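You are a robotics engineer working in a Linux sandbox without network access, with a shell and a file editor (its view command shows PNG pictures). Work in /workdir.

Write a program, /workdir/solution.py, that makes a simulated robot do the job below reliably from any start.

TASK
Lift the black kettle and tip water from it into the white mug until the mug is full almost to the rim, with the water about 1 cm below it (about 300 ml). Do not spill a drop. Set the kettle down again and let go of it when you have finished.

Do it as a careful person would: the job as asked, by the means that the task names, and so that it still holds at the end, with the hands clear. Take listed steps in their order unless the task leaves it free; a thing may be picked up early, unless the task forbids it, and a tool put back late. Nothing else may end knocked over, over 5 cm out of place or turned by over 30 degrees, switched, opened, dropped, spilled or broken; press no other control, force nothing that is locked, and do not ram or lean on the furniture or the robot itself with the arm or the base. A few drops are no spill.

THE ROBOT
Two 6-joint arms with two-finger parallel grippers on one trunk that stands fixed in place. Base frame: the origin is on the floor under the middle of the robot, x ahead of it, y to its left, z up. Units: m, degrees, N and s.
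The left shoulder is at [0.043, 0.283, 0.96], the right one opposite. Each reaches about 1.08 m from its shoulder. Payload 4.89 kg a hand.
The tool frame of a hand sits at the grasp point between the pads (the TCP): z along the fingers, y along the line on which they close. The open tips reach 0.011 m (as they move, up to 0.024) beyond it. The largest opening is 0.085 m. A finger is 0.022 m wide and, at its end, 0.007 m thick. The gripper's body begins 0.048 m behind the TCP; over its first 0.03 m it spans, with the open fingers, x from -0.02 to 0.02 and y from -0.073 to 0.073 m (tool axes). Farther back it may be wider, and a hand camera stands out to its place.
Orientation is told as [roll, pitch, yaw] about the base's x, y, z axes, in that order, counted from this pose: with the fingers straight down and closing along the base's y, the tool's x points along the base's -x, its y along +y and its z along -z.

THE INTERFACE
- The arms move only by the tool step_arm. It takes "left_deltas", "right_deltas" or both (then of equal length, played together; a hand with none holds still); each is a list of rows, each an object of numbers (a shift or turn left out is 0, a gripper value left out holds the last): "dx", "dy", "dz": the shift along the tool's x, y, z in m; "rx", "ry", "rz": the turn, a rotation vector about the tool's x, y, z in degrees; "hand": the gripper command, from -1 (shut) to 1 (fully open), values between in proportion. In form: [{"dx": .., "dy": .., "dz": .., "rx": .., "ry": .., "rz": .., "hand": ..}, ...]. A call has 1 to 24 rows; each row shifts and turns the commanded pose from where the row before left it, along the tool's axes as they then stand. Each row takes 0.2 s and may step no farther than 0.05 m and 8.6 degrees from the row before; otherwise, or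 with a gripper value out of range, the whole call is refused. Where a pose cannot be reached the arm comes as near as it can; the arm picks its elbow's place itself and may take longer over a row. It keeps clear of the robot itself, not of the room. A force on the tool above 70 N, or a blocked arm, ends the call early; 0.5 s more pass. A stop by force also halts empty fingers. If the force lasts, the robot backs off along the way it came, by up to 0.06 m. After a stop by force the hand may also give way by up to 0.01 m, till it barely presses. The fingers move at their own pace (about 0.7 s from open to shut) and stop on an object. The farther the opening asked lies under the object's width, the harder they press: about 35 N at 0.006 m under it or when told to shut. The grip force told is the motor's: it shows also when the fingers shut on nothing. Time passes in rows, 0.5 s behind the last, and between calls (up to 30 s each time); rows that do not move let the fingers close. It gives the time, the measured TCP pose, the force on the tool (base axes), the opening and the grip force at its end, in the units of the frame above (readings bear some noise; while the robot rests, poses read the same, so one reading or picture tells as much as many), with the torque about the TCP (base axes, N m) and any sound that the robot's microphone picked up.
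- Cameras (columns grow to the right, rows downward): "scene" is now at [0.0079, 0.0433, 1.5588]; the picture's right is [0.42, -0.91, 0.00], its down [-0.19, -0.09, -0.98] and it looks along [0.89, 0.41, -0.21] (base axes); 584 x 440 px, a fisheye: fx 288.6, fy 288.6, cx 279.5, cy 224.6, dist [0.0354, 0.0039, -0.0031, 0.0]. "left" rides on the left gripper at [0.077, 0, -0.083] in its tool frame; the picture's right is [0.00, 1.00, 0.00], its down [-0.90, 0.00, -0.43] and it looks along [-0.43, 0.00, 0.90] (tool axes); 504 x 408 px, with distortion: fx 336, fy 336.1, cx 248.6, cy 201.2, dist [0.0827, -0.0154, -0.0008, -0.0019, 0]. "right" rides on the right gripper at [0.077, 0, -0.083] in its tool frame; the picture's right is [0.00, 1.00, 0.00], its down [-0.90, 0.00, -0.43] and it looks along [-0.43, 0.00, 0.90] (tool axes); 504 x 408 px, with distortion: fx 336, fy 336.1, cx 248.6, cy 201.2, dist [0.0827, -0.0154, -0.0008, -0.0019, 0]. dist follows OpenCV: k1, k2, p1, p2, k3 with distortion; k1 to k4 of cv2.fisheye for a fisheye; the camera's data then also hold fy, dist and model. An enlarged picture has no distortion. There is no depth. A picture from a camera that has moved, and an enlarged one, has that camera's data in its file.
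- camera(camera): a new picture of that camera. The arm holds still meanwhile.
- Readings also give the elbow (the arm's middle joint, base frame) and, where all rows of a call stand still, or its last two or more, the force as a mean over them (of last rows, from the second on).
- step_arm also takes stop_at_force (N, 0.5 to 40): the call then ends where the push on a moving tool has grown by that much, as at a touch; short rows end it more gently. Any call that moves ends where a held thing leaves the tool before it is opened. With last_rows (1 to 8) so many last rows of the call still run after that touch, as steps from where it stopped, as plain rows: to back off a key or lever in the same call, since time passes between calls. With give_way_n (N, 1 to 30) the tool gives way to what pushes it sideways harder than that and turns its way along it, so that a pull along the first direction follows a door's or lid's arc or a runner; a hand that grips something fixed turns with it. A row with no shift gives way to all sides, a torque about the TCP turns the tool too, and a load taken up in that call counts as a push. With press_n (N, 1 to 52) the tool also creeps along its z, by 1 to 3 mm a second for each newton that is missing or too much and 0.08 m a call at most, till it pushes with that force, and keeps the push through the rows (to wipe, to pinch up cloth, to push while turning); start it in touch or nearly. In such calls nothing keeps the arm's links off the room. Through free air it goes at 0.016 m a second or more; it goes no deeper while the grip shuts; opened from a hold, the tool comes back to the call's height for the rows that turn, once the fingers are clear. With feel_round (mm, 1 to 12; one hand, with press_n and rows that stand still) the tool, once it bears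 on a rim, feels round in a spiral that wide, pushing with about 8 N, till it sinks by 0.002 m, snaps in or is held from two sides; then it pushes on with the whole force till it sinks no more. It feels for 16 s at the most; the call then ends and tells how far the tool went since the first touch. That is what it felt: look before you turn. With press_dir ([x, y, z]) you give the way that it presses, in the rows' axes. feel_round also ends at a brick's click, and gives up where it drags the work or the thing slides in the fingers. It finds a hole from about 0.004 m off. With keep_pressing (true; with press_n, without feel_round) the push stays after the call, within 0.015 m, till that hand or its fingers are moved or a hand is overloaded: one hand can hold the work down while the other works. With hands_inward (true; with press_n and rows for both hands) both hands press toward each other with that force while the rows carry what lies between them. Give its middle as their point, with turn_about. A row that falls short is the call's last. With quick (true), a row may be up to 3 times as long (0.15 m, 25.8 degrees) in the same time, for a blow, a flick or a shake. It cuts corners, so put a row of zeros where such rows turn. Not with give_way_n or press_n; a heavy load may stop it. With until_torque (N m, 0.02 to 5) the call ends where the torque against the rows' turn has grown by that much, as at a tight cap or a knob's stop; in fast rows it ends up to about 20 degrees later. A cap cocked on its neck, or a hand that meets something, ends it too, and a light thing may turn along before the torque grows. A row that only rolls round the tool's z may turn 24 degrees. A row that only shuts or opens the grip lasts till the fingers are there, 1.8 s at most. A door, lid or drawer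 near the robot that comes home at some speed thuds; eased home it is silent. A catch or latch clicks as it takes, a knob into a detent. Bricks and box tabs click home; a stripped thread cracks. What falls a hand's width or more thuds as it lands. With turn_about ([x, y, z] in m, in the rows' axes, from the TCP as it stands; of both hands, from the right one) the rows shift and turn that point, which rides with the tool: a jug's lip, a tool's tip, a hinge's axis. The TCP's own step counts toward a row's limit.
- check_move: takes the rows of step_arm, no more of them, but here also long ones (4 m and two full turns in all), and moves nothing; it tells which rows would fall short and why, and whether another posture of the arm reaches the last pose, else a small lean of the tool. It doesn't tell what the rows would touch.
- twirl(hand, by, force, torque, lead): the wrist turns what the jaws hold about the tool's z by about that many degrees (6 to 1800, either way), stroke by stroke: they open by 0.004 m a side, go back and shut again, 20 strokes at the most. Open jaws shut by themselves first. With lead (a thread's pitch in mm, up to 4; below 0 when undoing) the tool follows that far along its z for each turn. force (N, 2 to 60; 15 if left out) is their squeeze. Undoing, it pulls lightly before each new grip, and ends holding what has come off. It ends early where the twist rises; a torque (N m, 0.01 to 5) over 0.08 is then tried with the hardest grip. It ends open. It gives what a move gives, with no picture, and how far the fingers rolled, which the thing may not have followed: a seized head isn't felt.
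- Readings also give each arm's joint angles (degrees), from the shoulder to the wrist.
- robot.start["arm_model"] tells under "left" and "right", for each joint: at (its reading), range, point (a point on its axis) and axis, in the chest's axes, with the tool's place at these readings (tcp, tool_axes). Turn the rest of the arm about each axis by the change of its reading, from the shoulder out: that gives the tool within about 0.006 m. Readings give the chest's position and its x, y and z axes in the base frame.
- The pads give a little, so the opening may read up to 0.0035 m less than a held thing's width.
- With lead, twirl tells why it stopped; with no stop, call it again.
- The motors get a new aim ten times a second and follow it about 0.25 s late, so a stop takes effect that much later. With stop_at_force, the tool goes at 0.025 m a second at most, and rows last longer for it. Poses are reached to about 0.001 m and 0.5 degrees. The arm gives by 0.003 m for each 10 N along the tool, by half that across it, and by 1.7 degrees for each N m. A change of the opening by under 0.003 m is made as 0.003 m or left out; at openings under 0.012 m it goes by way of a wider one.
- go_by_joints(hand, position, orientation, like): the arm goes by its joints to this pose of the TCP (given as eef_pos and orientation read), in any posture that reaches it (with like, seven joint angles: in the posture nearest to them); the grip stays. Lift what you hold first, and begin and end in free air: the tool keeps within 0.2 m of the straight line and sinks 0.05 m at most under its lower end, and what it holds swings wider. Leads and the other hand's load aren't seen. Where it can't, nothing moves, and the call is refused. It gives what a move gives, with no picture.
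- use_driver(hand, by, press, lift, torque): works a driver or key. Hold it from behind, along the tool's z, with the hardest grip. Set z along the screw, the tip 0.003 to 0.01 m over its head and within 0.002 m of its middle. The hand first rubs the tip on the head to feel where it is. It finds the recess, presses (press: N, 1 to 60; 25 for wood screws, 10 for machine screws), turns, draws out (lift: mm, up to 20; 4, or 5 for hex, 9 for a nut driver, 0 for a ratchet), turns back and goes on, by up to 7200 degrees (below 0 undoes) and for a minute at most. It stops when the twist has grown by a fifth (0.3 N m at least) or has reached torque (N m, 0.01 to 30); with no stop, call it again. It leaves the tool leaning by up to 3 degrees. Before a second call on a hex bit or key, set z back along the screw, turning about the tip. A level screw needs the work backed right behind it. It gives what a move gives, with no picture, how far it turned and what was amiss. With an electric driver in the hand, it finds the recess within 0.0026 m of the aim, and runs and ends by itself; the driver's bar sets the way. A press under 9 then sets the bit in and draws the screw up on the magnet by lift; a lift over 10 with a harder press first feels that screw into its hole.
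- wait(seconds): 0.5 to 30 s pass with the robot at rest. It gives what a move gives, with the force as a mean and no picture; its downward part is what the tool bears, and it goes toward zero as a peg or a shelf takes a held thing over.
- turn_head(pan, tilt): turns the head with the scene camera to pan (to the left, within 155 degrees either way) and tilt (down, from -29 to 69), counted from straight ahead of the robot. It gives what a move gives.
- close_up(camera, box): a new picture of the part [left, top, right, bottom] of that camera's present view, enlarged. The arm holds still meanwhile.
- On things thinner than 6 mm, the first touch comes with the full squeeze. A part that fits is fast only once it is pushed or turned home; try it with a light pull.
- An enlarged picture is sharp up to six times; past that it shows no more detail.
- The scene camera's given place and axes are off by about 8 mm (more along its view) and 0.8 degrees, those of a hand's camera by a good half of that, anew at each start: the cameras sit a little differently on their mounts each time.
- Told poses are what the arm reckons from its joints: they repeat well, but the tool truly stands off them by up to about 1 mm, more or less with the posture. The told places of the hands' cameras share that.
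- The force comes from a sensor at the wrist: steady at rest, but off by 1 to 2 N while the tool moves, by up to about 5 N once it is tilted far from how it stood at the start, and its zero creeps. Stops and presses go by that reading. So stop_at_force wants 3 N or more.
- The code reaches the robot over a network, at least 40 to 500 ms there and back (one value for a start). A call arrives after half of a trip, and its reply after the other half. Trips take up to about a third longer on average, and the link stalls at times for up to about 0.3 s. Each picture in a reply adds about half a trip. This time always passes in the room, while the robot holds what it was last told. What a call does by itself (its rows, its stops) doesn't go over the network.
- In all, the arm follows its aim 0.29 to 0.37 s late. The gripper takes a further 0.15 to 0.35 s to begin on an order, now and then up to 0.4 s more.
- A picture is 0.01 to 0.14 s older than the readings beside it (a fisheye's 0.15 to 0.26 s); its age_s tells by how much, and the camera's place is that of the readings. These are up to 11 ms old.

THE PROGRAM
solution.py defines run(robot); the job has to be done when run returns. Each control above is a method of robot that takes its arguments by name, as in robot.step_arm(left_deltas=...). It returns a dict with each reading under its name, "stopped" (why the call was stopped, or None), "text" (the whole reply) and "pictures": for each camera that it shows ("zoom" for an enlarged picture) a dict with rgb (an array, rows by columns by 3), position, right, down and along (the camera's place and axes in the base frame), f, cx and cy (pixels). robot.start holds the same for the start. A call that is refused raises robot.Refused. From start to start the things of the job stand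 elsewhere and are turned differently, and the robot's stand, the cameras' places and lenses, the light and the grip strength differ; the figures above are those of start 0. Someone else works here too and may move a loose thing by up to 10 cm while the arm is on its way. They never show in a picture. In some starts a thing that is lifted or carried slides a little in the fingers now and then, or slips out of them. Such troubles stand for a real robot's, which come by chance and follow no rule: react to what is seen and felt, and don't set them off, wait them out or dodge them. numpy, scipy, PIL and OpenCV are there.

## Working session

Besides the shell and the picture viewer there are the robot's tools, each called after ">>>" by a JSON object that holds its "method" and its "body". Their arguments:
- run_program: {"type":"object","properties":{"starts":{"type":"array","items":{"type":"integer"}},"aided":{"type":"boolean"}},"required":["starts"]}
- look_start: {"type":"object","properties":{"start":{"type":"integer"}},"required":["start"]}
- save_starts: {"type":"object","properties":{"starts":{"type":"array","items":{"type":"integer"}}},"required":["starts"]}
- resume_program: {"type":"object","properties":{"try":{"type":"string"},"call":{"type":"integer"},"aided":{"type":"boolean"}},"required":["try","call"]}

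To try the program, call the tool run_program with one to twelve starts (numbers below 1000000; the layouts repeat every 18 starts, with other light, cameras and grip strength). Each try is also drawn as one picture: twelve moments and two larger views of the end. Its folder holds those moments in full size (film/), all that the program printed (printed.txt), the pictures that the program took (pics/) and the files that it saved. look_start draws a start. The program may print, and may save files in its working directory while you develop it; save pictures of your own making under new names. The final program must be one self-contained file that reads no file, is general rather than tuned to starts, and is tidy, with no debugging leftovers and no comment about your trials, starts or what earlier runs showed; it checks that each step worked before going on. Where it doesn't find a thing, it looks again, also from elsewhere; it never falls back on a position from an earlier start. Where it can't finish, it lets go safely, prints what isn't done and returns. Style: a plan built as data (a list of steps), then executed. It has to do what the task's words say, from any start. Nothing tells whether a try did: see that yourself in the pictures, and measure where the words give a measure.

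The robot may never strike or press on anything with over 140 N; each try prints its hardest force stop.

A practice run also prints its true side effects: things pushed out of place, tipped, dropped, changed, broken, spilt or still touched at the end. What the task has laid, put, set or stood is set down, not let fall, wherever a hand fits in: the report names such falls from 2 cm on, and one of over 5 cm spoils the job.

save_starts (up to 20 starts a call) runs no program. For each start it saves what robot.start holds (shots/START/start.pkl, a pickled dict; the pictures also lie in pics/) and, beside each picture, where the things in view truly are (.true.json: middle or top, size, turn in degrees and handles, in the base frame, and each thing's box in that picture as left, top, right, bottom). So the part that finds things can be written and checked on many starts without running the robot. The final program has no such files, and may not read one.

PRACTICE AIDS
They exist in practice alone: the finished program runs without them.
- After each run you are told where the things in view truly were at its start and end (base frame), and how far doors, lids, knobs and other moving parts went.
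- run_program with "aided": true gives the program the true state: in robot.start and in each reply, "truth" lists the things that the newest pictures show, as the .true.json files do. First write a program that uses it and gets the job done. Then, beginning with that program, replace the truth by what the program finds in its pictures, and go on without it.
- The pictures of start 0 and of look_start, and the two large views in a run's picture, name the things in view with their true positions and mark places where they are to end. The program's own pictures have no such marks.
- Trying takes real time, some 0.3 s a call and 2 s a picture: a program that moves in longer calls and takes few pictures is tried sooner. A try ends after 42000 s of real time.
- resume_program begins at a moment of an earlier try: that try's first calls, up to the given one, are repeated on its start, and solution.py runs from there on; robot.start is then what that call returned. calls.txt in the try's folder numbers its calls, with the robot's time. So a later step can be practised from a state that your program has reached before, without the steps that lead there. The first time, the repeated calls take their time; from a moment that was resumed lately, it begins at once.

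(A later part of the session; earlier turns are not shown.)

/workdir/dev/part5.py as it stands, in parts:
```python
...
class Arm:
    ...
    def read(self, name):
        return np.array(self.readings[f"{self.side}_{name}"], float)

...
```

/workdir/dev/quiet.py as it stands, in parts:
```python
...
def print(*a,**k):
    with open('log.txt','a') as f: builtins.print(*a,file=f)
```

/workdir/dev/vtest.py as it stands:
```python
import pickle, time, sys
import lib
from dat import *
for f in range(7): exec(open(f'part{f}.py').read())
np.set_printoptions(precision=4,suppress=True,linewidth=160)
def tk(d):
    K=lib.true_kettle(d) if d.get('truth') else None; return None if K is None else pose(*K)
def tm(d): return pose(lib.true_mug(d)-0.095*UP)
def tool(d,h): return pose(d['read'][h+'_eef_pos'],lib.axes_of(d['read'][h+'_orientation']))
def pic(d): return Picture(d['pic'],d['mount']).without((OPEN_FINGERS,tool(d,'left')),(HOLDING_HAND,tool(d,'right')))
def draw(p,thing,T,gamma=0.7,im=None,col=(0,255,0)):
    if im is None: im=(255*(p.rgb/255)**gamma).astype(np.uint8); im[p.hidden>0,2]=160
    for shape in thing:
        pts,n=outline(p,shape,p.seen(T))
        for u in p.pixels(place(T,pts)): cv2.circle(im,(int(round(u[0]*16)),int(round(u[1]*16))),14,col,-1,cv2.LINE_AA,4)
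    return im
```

```bash
cd /workdir; ls runs | tail -30; grep -h weight runs/*/log.txt | head -20; cat runs/013_start42/log.txt | cut -c1-220
```

```text
003_start0
004_start0
005_start0
005_start3
005_start4
005_start5
006_start0
007_start0
008_start0
009_start1
009_start2
009_start6
009_start7
009_start8
009_start9
010_start1
011_start20
011_start22
011_start24
011_start26
011_start27
011_start30
011_start31
011_start32
011_start36
012_start37
013_start37
013_start38
013_start42
013_start45
psi 0 weight [ -0.29  -0.42 -13.73]
psi 0 weight [  0.11   0.14 -14.23]
psi 0 weight [ -0.39  -0.04 -13.31]
psi 0 weight [  0.51  -0.28 -13.89]
psi 0 weight [  0.7    0.36 -13.44]
psi 0 weight [  0.61   0.13 -14.39]
   weight 14.1
   weight 13.6
   weight 13.8
   weight 14.149999999999999
   weight 13.69
STEP survey 0.0
   support [0.85, 0.56, 0.57, 0.76, 0.77, 0.76, 0.37, 0.61, 0.61, 0.43, 0.36, 0.3, 0.47]
   mug [ 0.8183 -0.0175] kettle foot [0.9786 0.046  0.896 ] y89.3 t0.0 r0.0 lip [0.9795 0.124  1.092 ] mount [0. 0. 0. 0. 0. 0.]
STEP measure 5.7
   inspect 0.05 (130, 48, 0.39) (array([ 0.8154, -0.0095]), 0.0)
   inspect 0.05 (180, 45, 0.38) (array([ 0.8186, -0.0115]), -0.0)
   inspect 0.1 (165, 30, 0.45) (array([0.9803, 0.0528]), 89.8)
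   inspect 0.1 (135, 32, 0.42) (array([0.9777, 0.0538]), 89.8)
   support [0.87, 0.94, 0.29, 0.92, 0.95, 0.83, 0.88, 0.82, 0.85]
   mug [ 0.8198 -0.007 ] kettle foot [0.9808 0.0586 0.896 ] y90.0 t0.0 r0.0 lip [0.9808 0.1366 1.092 ] mount [ 0.002  -0.001  -0.0026 -0.3385  0.3932  0.2104]
STEP take 21.8
   inspect 0.1 (165, 30, 0.45) (array([0.981 , 0.0585]), 90.1)
   support [0.87, 0.89]
STEP lift 39.5
   watch foot [0.984  0.0587 0.9377] y94.4 t-0.7 r0.6 lip [0.9802 0.1341 1.1346] | true foot [0.9828 0.0582 0.9376] y94.4 t-0.8 r0.7 lip [0.9794 0.1335 1.1346] w 0.0265 43.1
   watch foot [0.9786 0.0595 1.0147] y94.9 t-0.4 r0.7 lip [0.9743 0.136  1.2113] | true foot [0.9785 0.0587 1.0148] y94.9 t-0.2 r0.5 lip [0.9735 0.1359 1.2111] w 0.0265 43.0
   support [0.89, 0.8]
   weight 14.149999999999999
STEP choose 51.5
   inspect 0.05 (130, 48, 0.39) (array([ 0.8187, -0.0063]), 0.0)
   support [0.83, 0.93]
   yaw 130 150 mug [ 0.8187 -0.0063] others [[1.066, -0.434], [1.024, -0.364]]
STEP bring 53.9
   watch foot [ 0.9471 -0.1655  1.082 ] y130.1 t51.8 r1.7 lip [ 0.8214 -0.0071  1.1419] | true foot [ 0.9472 -0.1656  1.0818] y129.6 t51.8 r1.5 lip [ 0.8222 -0.0066  1.1416] w 0.0244 42.4
   support [0.81]
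STEP aim 70.0
   watch foot [ 0.9578 -0.1769  0.9809] y131.0 t55.5 r1.1 lip [ 0.8259 -0.019   1.0277] | true foot [ 0.9576 -0.1773  0.98  ] y130.9 t55.6 r1.2 lip [ 0.8261 -0.0191  1.0264] w 0.0244 42.8
   watch foot [ 0.958  -0.1769  0.9803] y131.1 t55.4 r1.5 lip [ 0.8265 -0.0188  1.0274] | true foot [ 0.9576 -0.1773  0.98  ] y130.9 t55.6 r1.2 lip [ 0.8261 -0.0191  1.0264] w 0.0244 42.8
   support [0.87, 0.76, 0.94]
   mug [ 0.8189 -0.0063  0.8814] depth None
STEP pour 79.8
   tip 80.60..82.50 [55.0, 56.3, 57.7, 59.0, 60.3, 61.7, 63.0, 64.3] F [ -4.1   6.2 -17.7] 42.9
   tip 82.80..85.90 [64.3, 64.9, 65.5, 66.1, 66.7, 67.3, 67.9, 68.5, 69.1, 69.7, 70.3, 70.9, 71.5, 72.1] F [ -4.4   5.5 -18.6] 43.0
   see t 86.14 None onset 69.32 (guess 69.33) true foot [ 0.9597 -0.1765  0.9999] y129.5 t71.7 r-0.3 lip [ 0.825  -0.0146  0.9875]
   tip 86.50..88.00 [72.1, 72.7, 73.3, 73.9, 74.5, 75.1] F [ -3.4   5.6 -18.2] 42.7
   see t 88.20 None onset 69.32 (guess 69.33) true foot [ 0.9588 -0.1757  1.0098] y129.5 t74.6 r-0.1 lip [ 0.825  -0.0142  0.9869]
   tip 88.50..90.00 [75.1, 75.7, 76.3, 76.9, 77.5, 78.1] F [ -4.9   5.8 -17.7] 42.8
   see t 90.14 0.0665 onset 70.72 (guess 69.33) true foot [ 0.9579 -0.1749  1.0214] y129.6 t77.7 r-0.4 lip [ 0.8243 -0.0153  0.9869]
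   tip 90.50..92.00 [78.1, 78.7, 79.3, 79.9, 80.5, 81.1] F [ -4.1   6.1 -16.7] 42.7
   see t 92.13 0.046 onset 70.44 (guess 69.33) true foot [ 0.9569 -0.1729  1.0325] y128.0 t80.8 r-1.8 lip [ 0.8254 -0.0144  0.9869]
   tip 92.50..94.00 [81.1, 81.7, 82.3, 82.9, 83.5, 84.1] F [ -3.8   6.  -15.8] 43.0
   see t 94.14 0.026000000000000002 onset 70.36 (guess 69.33) true foot [ 0.9549 -0.1712  1.0434] y125.7 t83.7 r-4.0 lip [ 0.8255 -0.0143  0.9875]
   tip 94.60..95.50 [84.1, 84.1, 84.1] F [ -4.    6.2 -15.3] 42.5
   see t 95.67 0.0155 onset 70.48 (guess 69.33) true foot [ 0.9551 -0.1711  1.0434] y125.2 t83.7 r-4.5 lip [ 0.8257 -0.0143  0.9874]
   tip 96.00..98.50 [84.1, 84.2, 84.2, 82.2, 80.2, 78.2, 76.2, 74.2, 72.2, 70.2, 68.2] F [ -4.    6.  -14.9] 42.2
   support []
   mug [ 0.8189 -0.0063  0.8814] depth 0.0115
STEP take back 100.2
   tip 100.70..102.60 [68.1, 66.3, 64.4, 62.5, 60.6, 58.8, 56.9, 55.0] F [ -3.8   5.8 -15.2] 42.8
   watch foot [0.9721 0.0614 1.0199] y95.4 t-1.6 r3.0 lip [0.9755 0.1345 1.2177] | true foot [0.9709 0.0608 1.0206] y95.5 t-1.2 r2.6 lip [0.9727 0.1351 1.218 ] w 0.0244 42.9
   support [0.85]
STEP set down 124.2
   inspect 0.01 (165, 39, 0.5) (array([0.9802, 0.0591]), -0.0)
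   watch foot [0.9767 0.0572 0.957 ] y94.7 t0.5 r-0.2 lip [0.9694 0.1366 1.1523] | true foot [0.9758 0.057  0.9568] y94.9 t0.5 r-0.1 lip [0.9688 0.1362 1.1522] w 0.0244 43.3
   watch foot [0.9822 0.0575 0.915 ] y94.1 t0.5 r0.1 lip [0.9768 0.137  1.1104] | true foot [0.9808 0.0581 0.9155] y94.3 t0.3 r-0.1 lip [0.9747 0.1369 1.1111] w 0.0244 42.8
   follow right stopped in row 11 (right hand): the force on the tool changed by as much as was asked; the commanded pose now 
   watch foot [0.9817 0.0601 0.8963] y94.2 t-0.4 r-0.2 lip [0.9754 0.1363 1.0929] | true foot [0.9804 0.0603 0.8967] y94.2 t-0.5 r-0.3 lip [0.9737 0.1363 1.0933] w 0.0239 42.8
   support [0.91, 0.92, 0.9, 0.9, 0.87]
   base [0.9802 0.0591]
STEP let go 138.1
   support []
STEP withdraw 146.3
   follow right it fell short
   TROUBLE the right arm did not arrive: it fell short
   support []
STEP withdraw 150.3
   support []
END 154.6
```

```bash
cd /workdir; for s in 37 38 45; do echo == $s; grep -E "tip|see t" runs/013_start$s/log.txt | cut -c1-170; done; cat dev/w9.py; cat dev/dat.py | head -60
```

```text
== 37
   tip 96.10..98.20 [55.5, 56.9, 58.3, 59.6, 61.0, 62.4, 63.7, 65.1, 66.5] F [  1.6  -0.9 -13.3] 21.6
   tip 98.80..101.90 [66.5, 67.1, 67.7, 68.3, 68.9, 69.5, 70.1, 70.7, 71.3, 71.9, 72.5, 73.1, 73.7, 74.3] F [  0.9  -0.7 -13.5] 21.7
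   see t 102.31 None onset 71.47 (guess 71.47) true foot [ 0.9156 -0.0323  1.0061] y131.6 t73.2 r1.1 lip [0.7791 0.1275 0.9879]
   tip 103.40..104.90 [74.3, 74.9, 75.5, 76.1, 76.7, 77.3] F [  1.6  -0.7 -13.5] 21.6
   see t 105.39 0.07 onset 71.23 (guess 71.47) true foot [ 0.9144 -0.0308  1.0172] y130.1 t76.1 r-0.2 lip [0.7793 0.1287 0.9886]
   tip 106.20..107.70 [77.3, 77.9, 78.5, 79.1, 79.7, 80.3] F [  1.7  -0.8 -12.5] 22.3
   see t 108.12 0.0505 onset 71.07 (guess 71.47) true foot [ 0.9124 -0.0301  1.0283] y130.7 t79.2 r0.6 lip [0.7788 0.1282 0.9884]
   tip 109.00..110.50 [80.3, 80.9, 81.5, 82.1, 82.7, 83.3] F [  2.1   0.  -11.9] 21.5
   see t 110.92 0.032 onset 71.19 (guess 71.47) true foot [ 0.9113 -0.0277  1.0396] y129.7 t82.2 r-0.4 lip [0.7794 0.129  0.9889]
   tip 111.70..112.60 [83.3, 83.9, 84.5] F [  1.4  -0.5 -11.3] 22.3
   see t 112.97 0.019000000000000003 onset 71.19 (guess 71.47) true foot [ 0.9101 -0.0266  1.0432] y126.6 t83.1 r-3.3 lip [0.7797 0.1302 0.9893]
   tip 114.00..116.90 [84.5, 84.9, 84.9, 84.9, 84.9, 82.9, 80.9, 78.9, 76.9, 74.9, 72.9, 70.9, 68.9] F [  1.    0.  -11.3] 22.1
   tip 120.40..122.50 [69.2, 67.4, 65.6, 63.9, 62.1, 60.3, 58.5, 56.8, 55.0] F [  0.9   0.  -10.8] 21.8
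== 38
   tip 82.80..84.90 [55.0, 56.3, 57.7, 59.0, 60.3, 61.7, 63.0, 64.4, 65.7] F [  2.7  -0.3 -13.4] 30.6
   tip 85.20..88.30 [65.7, 66.3, 66.9, 67.5, 68.1, 68.7, 69.3, 69.9, 70.5, 71.1, 71.7, 72.3, 72.9, 73.5] F [  1.7  -0.3 -13.1] 29.7
   see t 88.50 None onset 70.69 (guess 70.69) true foot [ 0.9562 -0.0775  1.0043] y147.0 t73.3 r-3.3 lip [0.7741 0.0273 0.9859]
   tip 89.00..90.50 [73.5, 74.1, 74.7, 75.3, 75.9, 76.5] F [  2.3  -0.7 -13.8] 29.7
   see t 90.67 0.07150000000000001 onset 70.09 (guess 70.69) true foot [ 0.9544 -0.0775  1.0148] y147.5 t76.0 r-2.8 lip [0.7733 0.0268 0.9866]
   tip 91.20..92.70 [76.5, 77.1, 77.7, 78.3, 78.9, 79.5] F [  1.9  -1.  -12.5] 29.5
   see t 92.85 0.0555 onset 70.29 (guess 70.69) true foot [ 0.9528 -0.0761  1.0257] y146.1 t78.9 r-4.2 lip [0.7731 0.0274 0.9868]
   tip 93.30..94.80 [79.5, 80.1, 80.7, 81.3, 81.9, 82.5] F [  1.7   0.4 -11.5] 29.8
   see t 94.93 0.0375 onset 70.49 (guess 70.69) true foot [ 0.9511 -0.0753  1.0371] y143.9 t82.0 r-6.4 lip [0.7738 0.0273 0.9869]
   tip 95.50..97.00 [82.5, 83.1, 83.7, 84.2, 84.2, 84.2] F [  1.9  -0.4 -11.2] 30.0
   see t 97.16 0.0195 onset 70.57 (guess 70.69) true foot [ 0.9489 -0.0752  1.0424] y145.3 t83.5 r-4.9 lip [0.7725 0.0265 0.987 ]
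   tip 97.60..100.70 [84.2, 84.2, 84.2, 84.2, 84.2, 84.2, 82.2, 80.2, 78.2, 76.2, 74.2, 72.2, 70.2, 68.2] F [  1.7  -0.1 -10.4] 29.7
   tip 103.40..105.30 [68.1, 66.2, 64.4, 62.5, 60.6, 58.7, 56.9, 55.0] F [  0.5  -1.  -10.6] 30.2
== 45
   tip 73.80..75.90 [55.0, 56.4, 57.8, 59.2, 60.6, 61.9, 63.3, 64.7, 66.1] F [ -5.2   0.2 -16.5] 31.9
   tip 76.20..79.30 [66.1, 66.7, 67.3, 67.9, 68.5, 69.1, 69.7, 70.3, 70.9, 71.5, 72.1, 72.7, 73.3, 73.9] F [ -5.1   0.3 -15.9] 31.3
   see t 79.36 None onset 71.12 (guess 71.12) true foot [ 0.8811 -0.1213  1.0041] y130.0 t73.3 r-0.3 lip [0.7452 0.039  0.9859]
   tip 79.90..81.40 [73.9, 74.5, 75.1, 75.7, 76.3, 76.9] F [ -5.1   0.4 -16.4] 31.7
   see t 81.51 0.0695 onset 70.04 (guess 71.12) true foot [ 0.8804 -0.121   1.014 ] y130.2 t76.1 r0.1 lip [0.7456 0.0386 0.9853]
   tip 81.80..83.30 [76.9, 77.5, 78.1, 78.7, 79.3, 79.9] F [ -5.   -0.1 -15. ] 31.6
   see t 83.35 0.055 onset 70.32 (guess 71.12) true foot [ 0.879  -0.1199  1.0252] y131.1 t79.2 r1.1 lip [0.7457 0.0386 0.9854]
   tip 83.80..85.30 [79.9, 80.5, 81.1, 81.7, 82.3, 82.9] F [ -5.3  -0.2 -14. ] 31.6
   see t 85.40 0.035 onset 70.40 (guess 71.12) true foot [ 0.8783 -0.1173  1.035 ] y127.4 t82.2 r-2.6 lip [0.7469 0.0396 0.9841]
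   tip 85.70..87.20 [82.9, 83.5, 84.1, 84.1, 84.1, 84.1] F [ -5.3   0.1 -13.4] 31.8
   see t 87.24 0.019000000000000003 onset 70.44 (guess 71.12) true foot [ 0.8764 -0.1169  1.0397] y130.1 t83.3 r0.2 lip [0.7456 0.0394 0.9851]
   tip 87.80..90.90 [84.1, 84.1, 84.1, 84.1, 84.1, 84.1, 82.1, 80.1, 78.1, 76.1, 74.1, 72.1, 70.1, 68.1] F [ -5.3   0.8 -13. ] 31.8
   tip 93.00..94.90 [68.2, 66.3, 64.4, 62.6, 60.7, 58.8, 56.9, 55.0] F [ -4.9   0.6 -12.6] 32.0
exec(open('vtest.py').read())
from scipy.optimize import least_squares
F=[load2(r) for r in sys.argv[1:]]
def obs(D):
    f=D['flow']; o=[(t,d) for t,d in f['sightings'] if d is not None]
    P=[d for d in D['data'] if d['step']=='pour']; W=lambda d:pic(d).without(([BODY,LID,SPOUT,FITTINGS[0]],tool(d,'right')@d['held']))
    return o+[(P[-1]['read']['t'],waterline(W(P[-1]),P[-1]['mug'],wall_steps(W(P[0]),P[0]['mug'])))]
O=[obs(D) for D in F]
def res(x,p,lag):
    out=[]
    for D,o,on in zip(F,O,x[3:]):
        f=Flow(14); f.__dict__.update(D['flow']); f.RISE_PER_DEGREE=x[0]/1000; f.RATE=x[1]; f.POWER=p; f.onset=on; f.times=[t+lag for t in f.times]
        t,s=f.sills(on,o[-1][0]); r=np.array([f.depth(np.interp(a,t,s))-d for a,d in o])*1000; r[:-1]-=x[2]; r*=np.r_[np.linspace(0.4,1,len(r)-1),1.5]; out.append(r)
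    return out
for p in(1,1.5,2):
  for lag in(0,-0.15):
    r=least_squares(lambda x:np.r_[np.concatenate(res(x,p,lag)),x[2]*1.0],[6.85,0.165*4**(1.5-p),0]+[70.4]*len(F)); print(p,lag,r.x.round(3),round(r.cost,1))
    if p==1.5 and lag==0:
        for a in res(r.x,p,lag): print('    ',a.round(1))
import pickle,cv2,glob,numpy as np
def load(run):
    f=glob.glob(f'/workdir/runs/{run}/data.pkl')[0]; D={}
    for d in pickle.load(open(f,'rb')):
        d['pic']['rgb']=cv2.imdecode(d['pic'].pop('png'),1); D[d['tag']]=d
    return D
RUNS=['010_start1']+[f'011_start{s}' for s in (20,22,24,26,27,30,31,32,36)]
def sheet(ims,cols,name='/workdir/pics/a.png'):
    from PIL import Image
    h=max(i.shape[0] for i in ims); w=max(i.shape[1] for i in ims)
    W=np.zeros((h*((len(ims)+cols-1)//cols),w*min(cols,len(ims)),3),np.uint8)
    for k,i in enumerate(ims): W[k//cols*h:k//cols*h+i.shape[0],k%cols*w:k%cols*w+i.shape[1]]=i
    Image.fromarray(W).save(name)
def load2(run):
    D=pickle.load(open(f'/workdir/runs/{run}/data2.pkl','rb'))
    for d in D['data']: d['pic']['rgb']=cv2.imdecode(d['pic'].pop('png'),1)
    return D
```

```bash
cd /workdir/dev; cat > /tmp/vol.py <<'E'
import numpy as np
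g=np.stack(np.meshgrid(np.arange(-.08,.08,.002)+.001,np.arange(-.08,.08,.002)+.001,np.arange(0.0,.196,.002)+.001),-1).reshape(-1,3)
for r0,r1,z0,L in((.075,.056,.012,(.078,.196)),(.075,.056,.02,(.076,.192)),(.075,.056,.02,(.058,.19)),(.073,.055,.03,(.07,.19))):
    r=r0+(r1-r0)*(g[:,2]-0.02)/0.173
    p=g[(np.hypot(g[:,0],g[:,1])<r)&(g[:,2]>z0)]
    th=np.degrees(np.arctan2(L[1]-p[:,2],L[0]-p[:,0]))
    V=lambda t:(th>t).sum()*8e-3
    print(r0,r1,z0,L,[(t,round(V(t))) for t in(30,40,50,55,60,65,70,76,82,88,94,100)], 'slope70-82',(V(70.2)-V(82.2))/12)
E
python3 /tmp/vol.py; python3 - <<'E'
import json,glob
f=sorted(glob.glob('/workdir/shots/3/pics/*scene*.true.json')+glob.glob('/workdir/shots/3/*scene*.true.json'))
print(f); print(open(f[0]).read()[:2500])
E
grep -h -i "weight" /workdir/runs/*/printed.txt | head -40
```

```text
0.075 0.056 0.012 (0.078, 0.196) [(30, 2029), (40, 1767), (50, 1368), (55, 1100), (60, 843), (65, 610), (70, 408), (76, 212), (82, 68), (88, 2), (94, 0), (100, 0)] slope70-82 28.14933333333333
0.075 0.056 0.02 (0.076, 0.192) [(30, 1853), (40, 1594), (50, 1203), (55, 961), (60, 735), (65, 534), (70, 359), (76, 189), (82, 64), (88, 3), (94, 0), (100, 0)] slope70-82 24.421333333333333
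0.075 0.056 0.02 (0.058, 0.19) [(30, 1950), (40, 1757), (50, 1467), (55, 1258), (60, 1039), (65, 830), (70, 637), (76, 432), (82, 252), (88, 106), (94, 9), (100, 0)] slope70-82 32.05733333333333
0.073 0.055 0.03 (0.07, 0.19) [(30, 1617), (40, 1391), (50, 1053), (55, 848), (60, 657), (65, 486), (70, 336), (76, 187), (82, 73), (88, 7), (94, 0), (100, 0)] slope70-82 21.78266666666667
['/workdir/shots/3/pics/000_scene.true.json']
{"time_s": 0.0, "things": [{"name": "kettle", "centre": [0.98, 0.027, 0.994], "size": [0.219, 0.156, 0.196], "yaw": -90.0, "tilt": 0, "foot_top_z": [0.896, 1.092], "handles": [[0.98, -0.067, 1.009]], "box": [160, 178, 223, 239]}, {"name": "mug", "centre": [0.695, -0.036, 0.927], "size": [0.116, 0.078, 0.095], "yaw": -12.0, "tilt": 0, "foot_top_z": [0.88, 0.975], "handles": [[0.747, -0.046, 0.935]], "box": [205, 246, 234, 288]}, {"name": "microwave power dial", "centre": [0.57, 0.347, 1.074], "handles": [[0.57, 0.347, 1.074]], "moves": "turns", "axis": [1.0, 0.0, 0.0], "pivot": [0.584, 0.347, 1.074], "now": 180.0, "shut_open": [0.0, 180.0], "box": [67, 265, 85, 287]}, {"name": "microwave timer dial", "centre": [0.57, 0.347, 0.977], "handles": [[0.57, 0.347, 0.977]], "moves": "turns", "axis": [1.0, 0.0, 0.0], "pivot": [0.584, 0.347, 0.977], "now": -0.0, "shut_open": [0.0, 300.0], "box": [82, 292, 99, 312]}]}
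psi 10 weight [  0.39  -0.31 -13.75]
```

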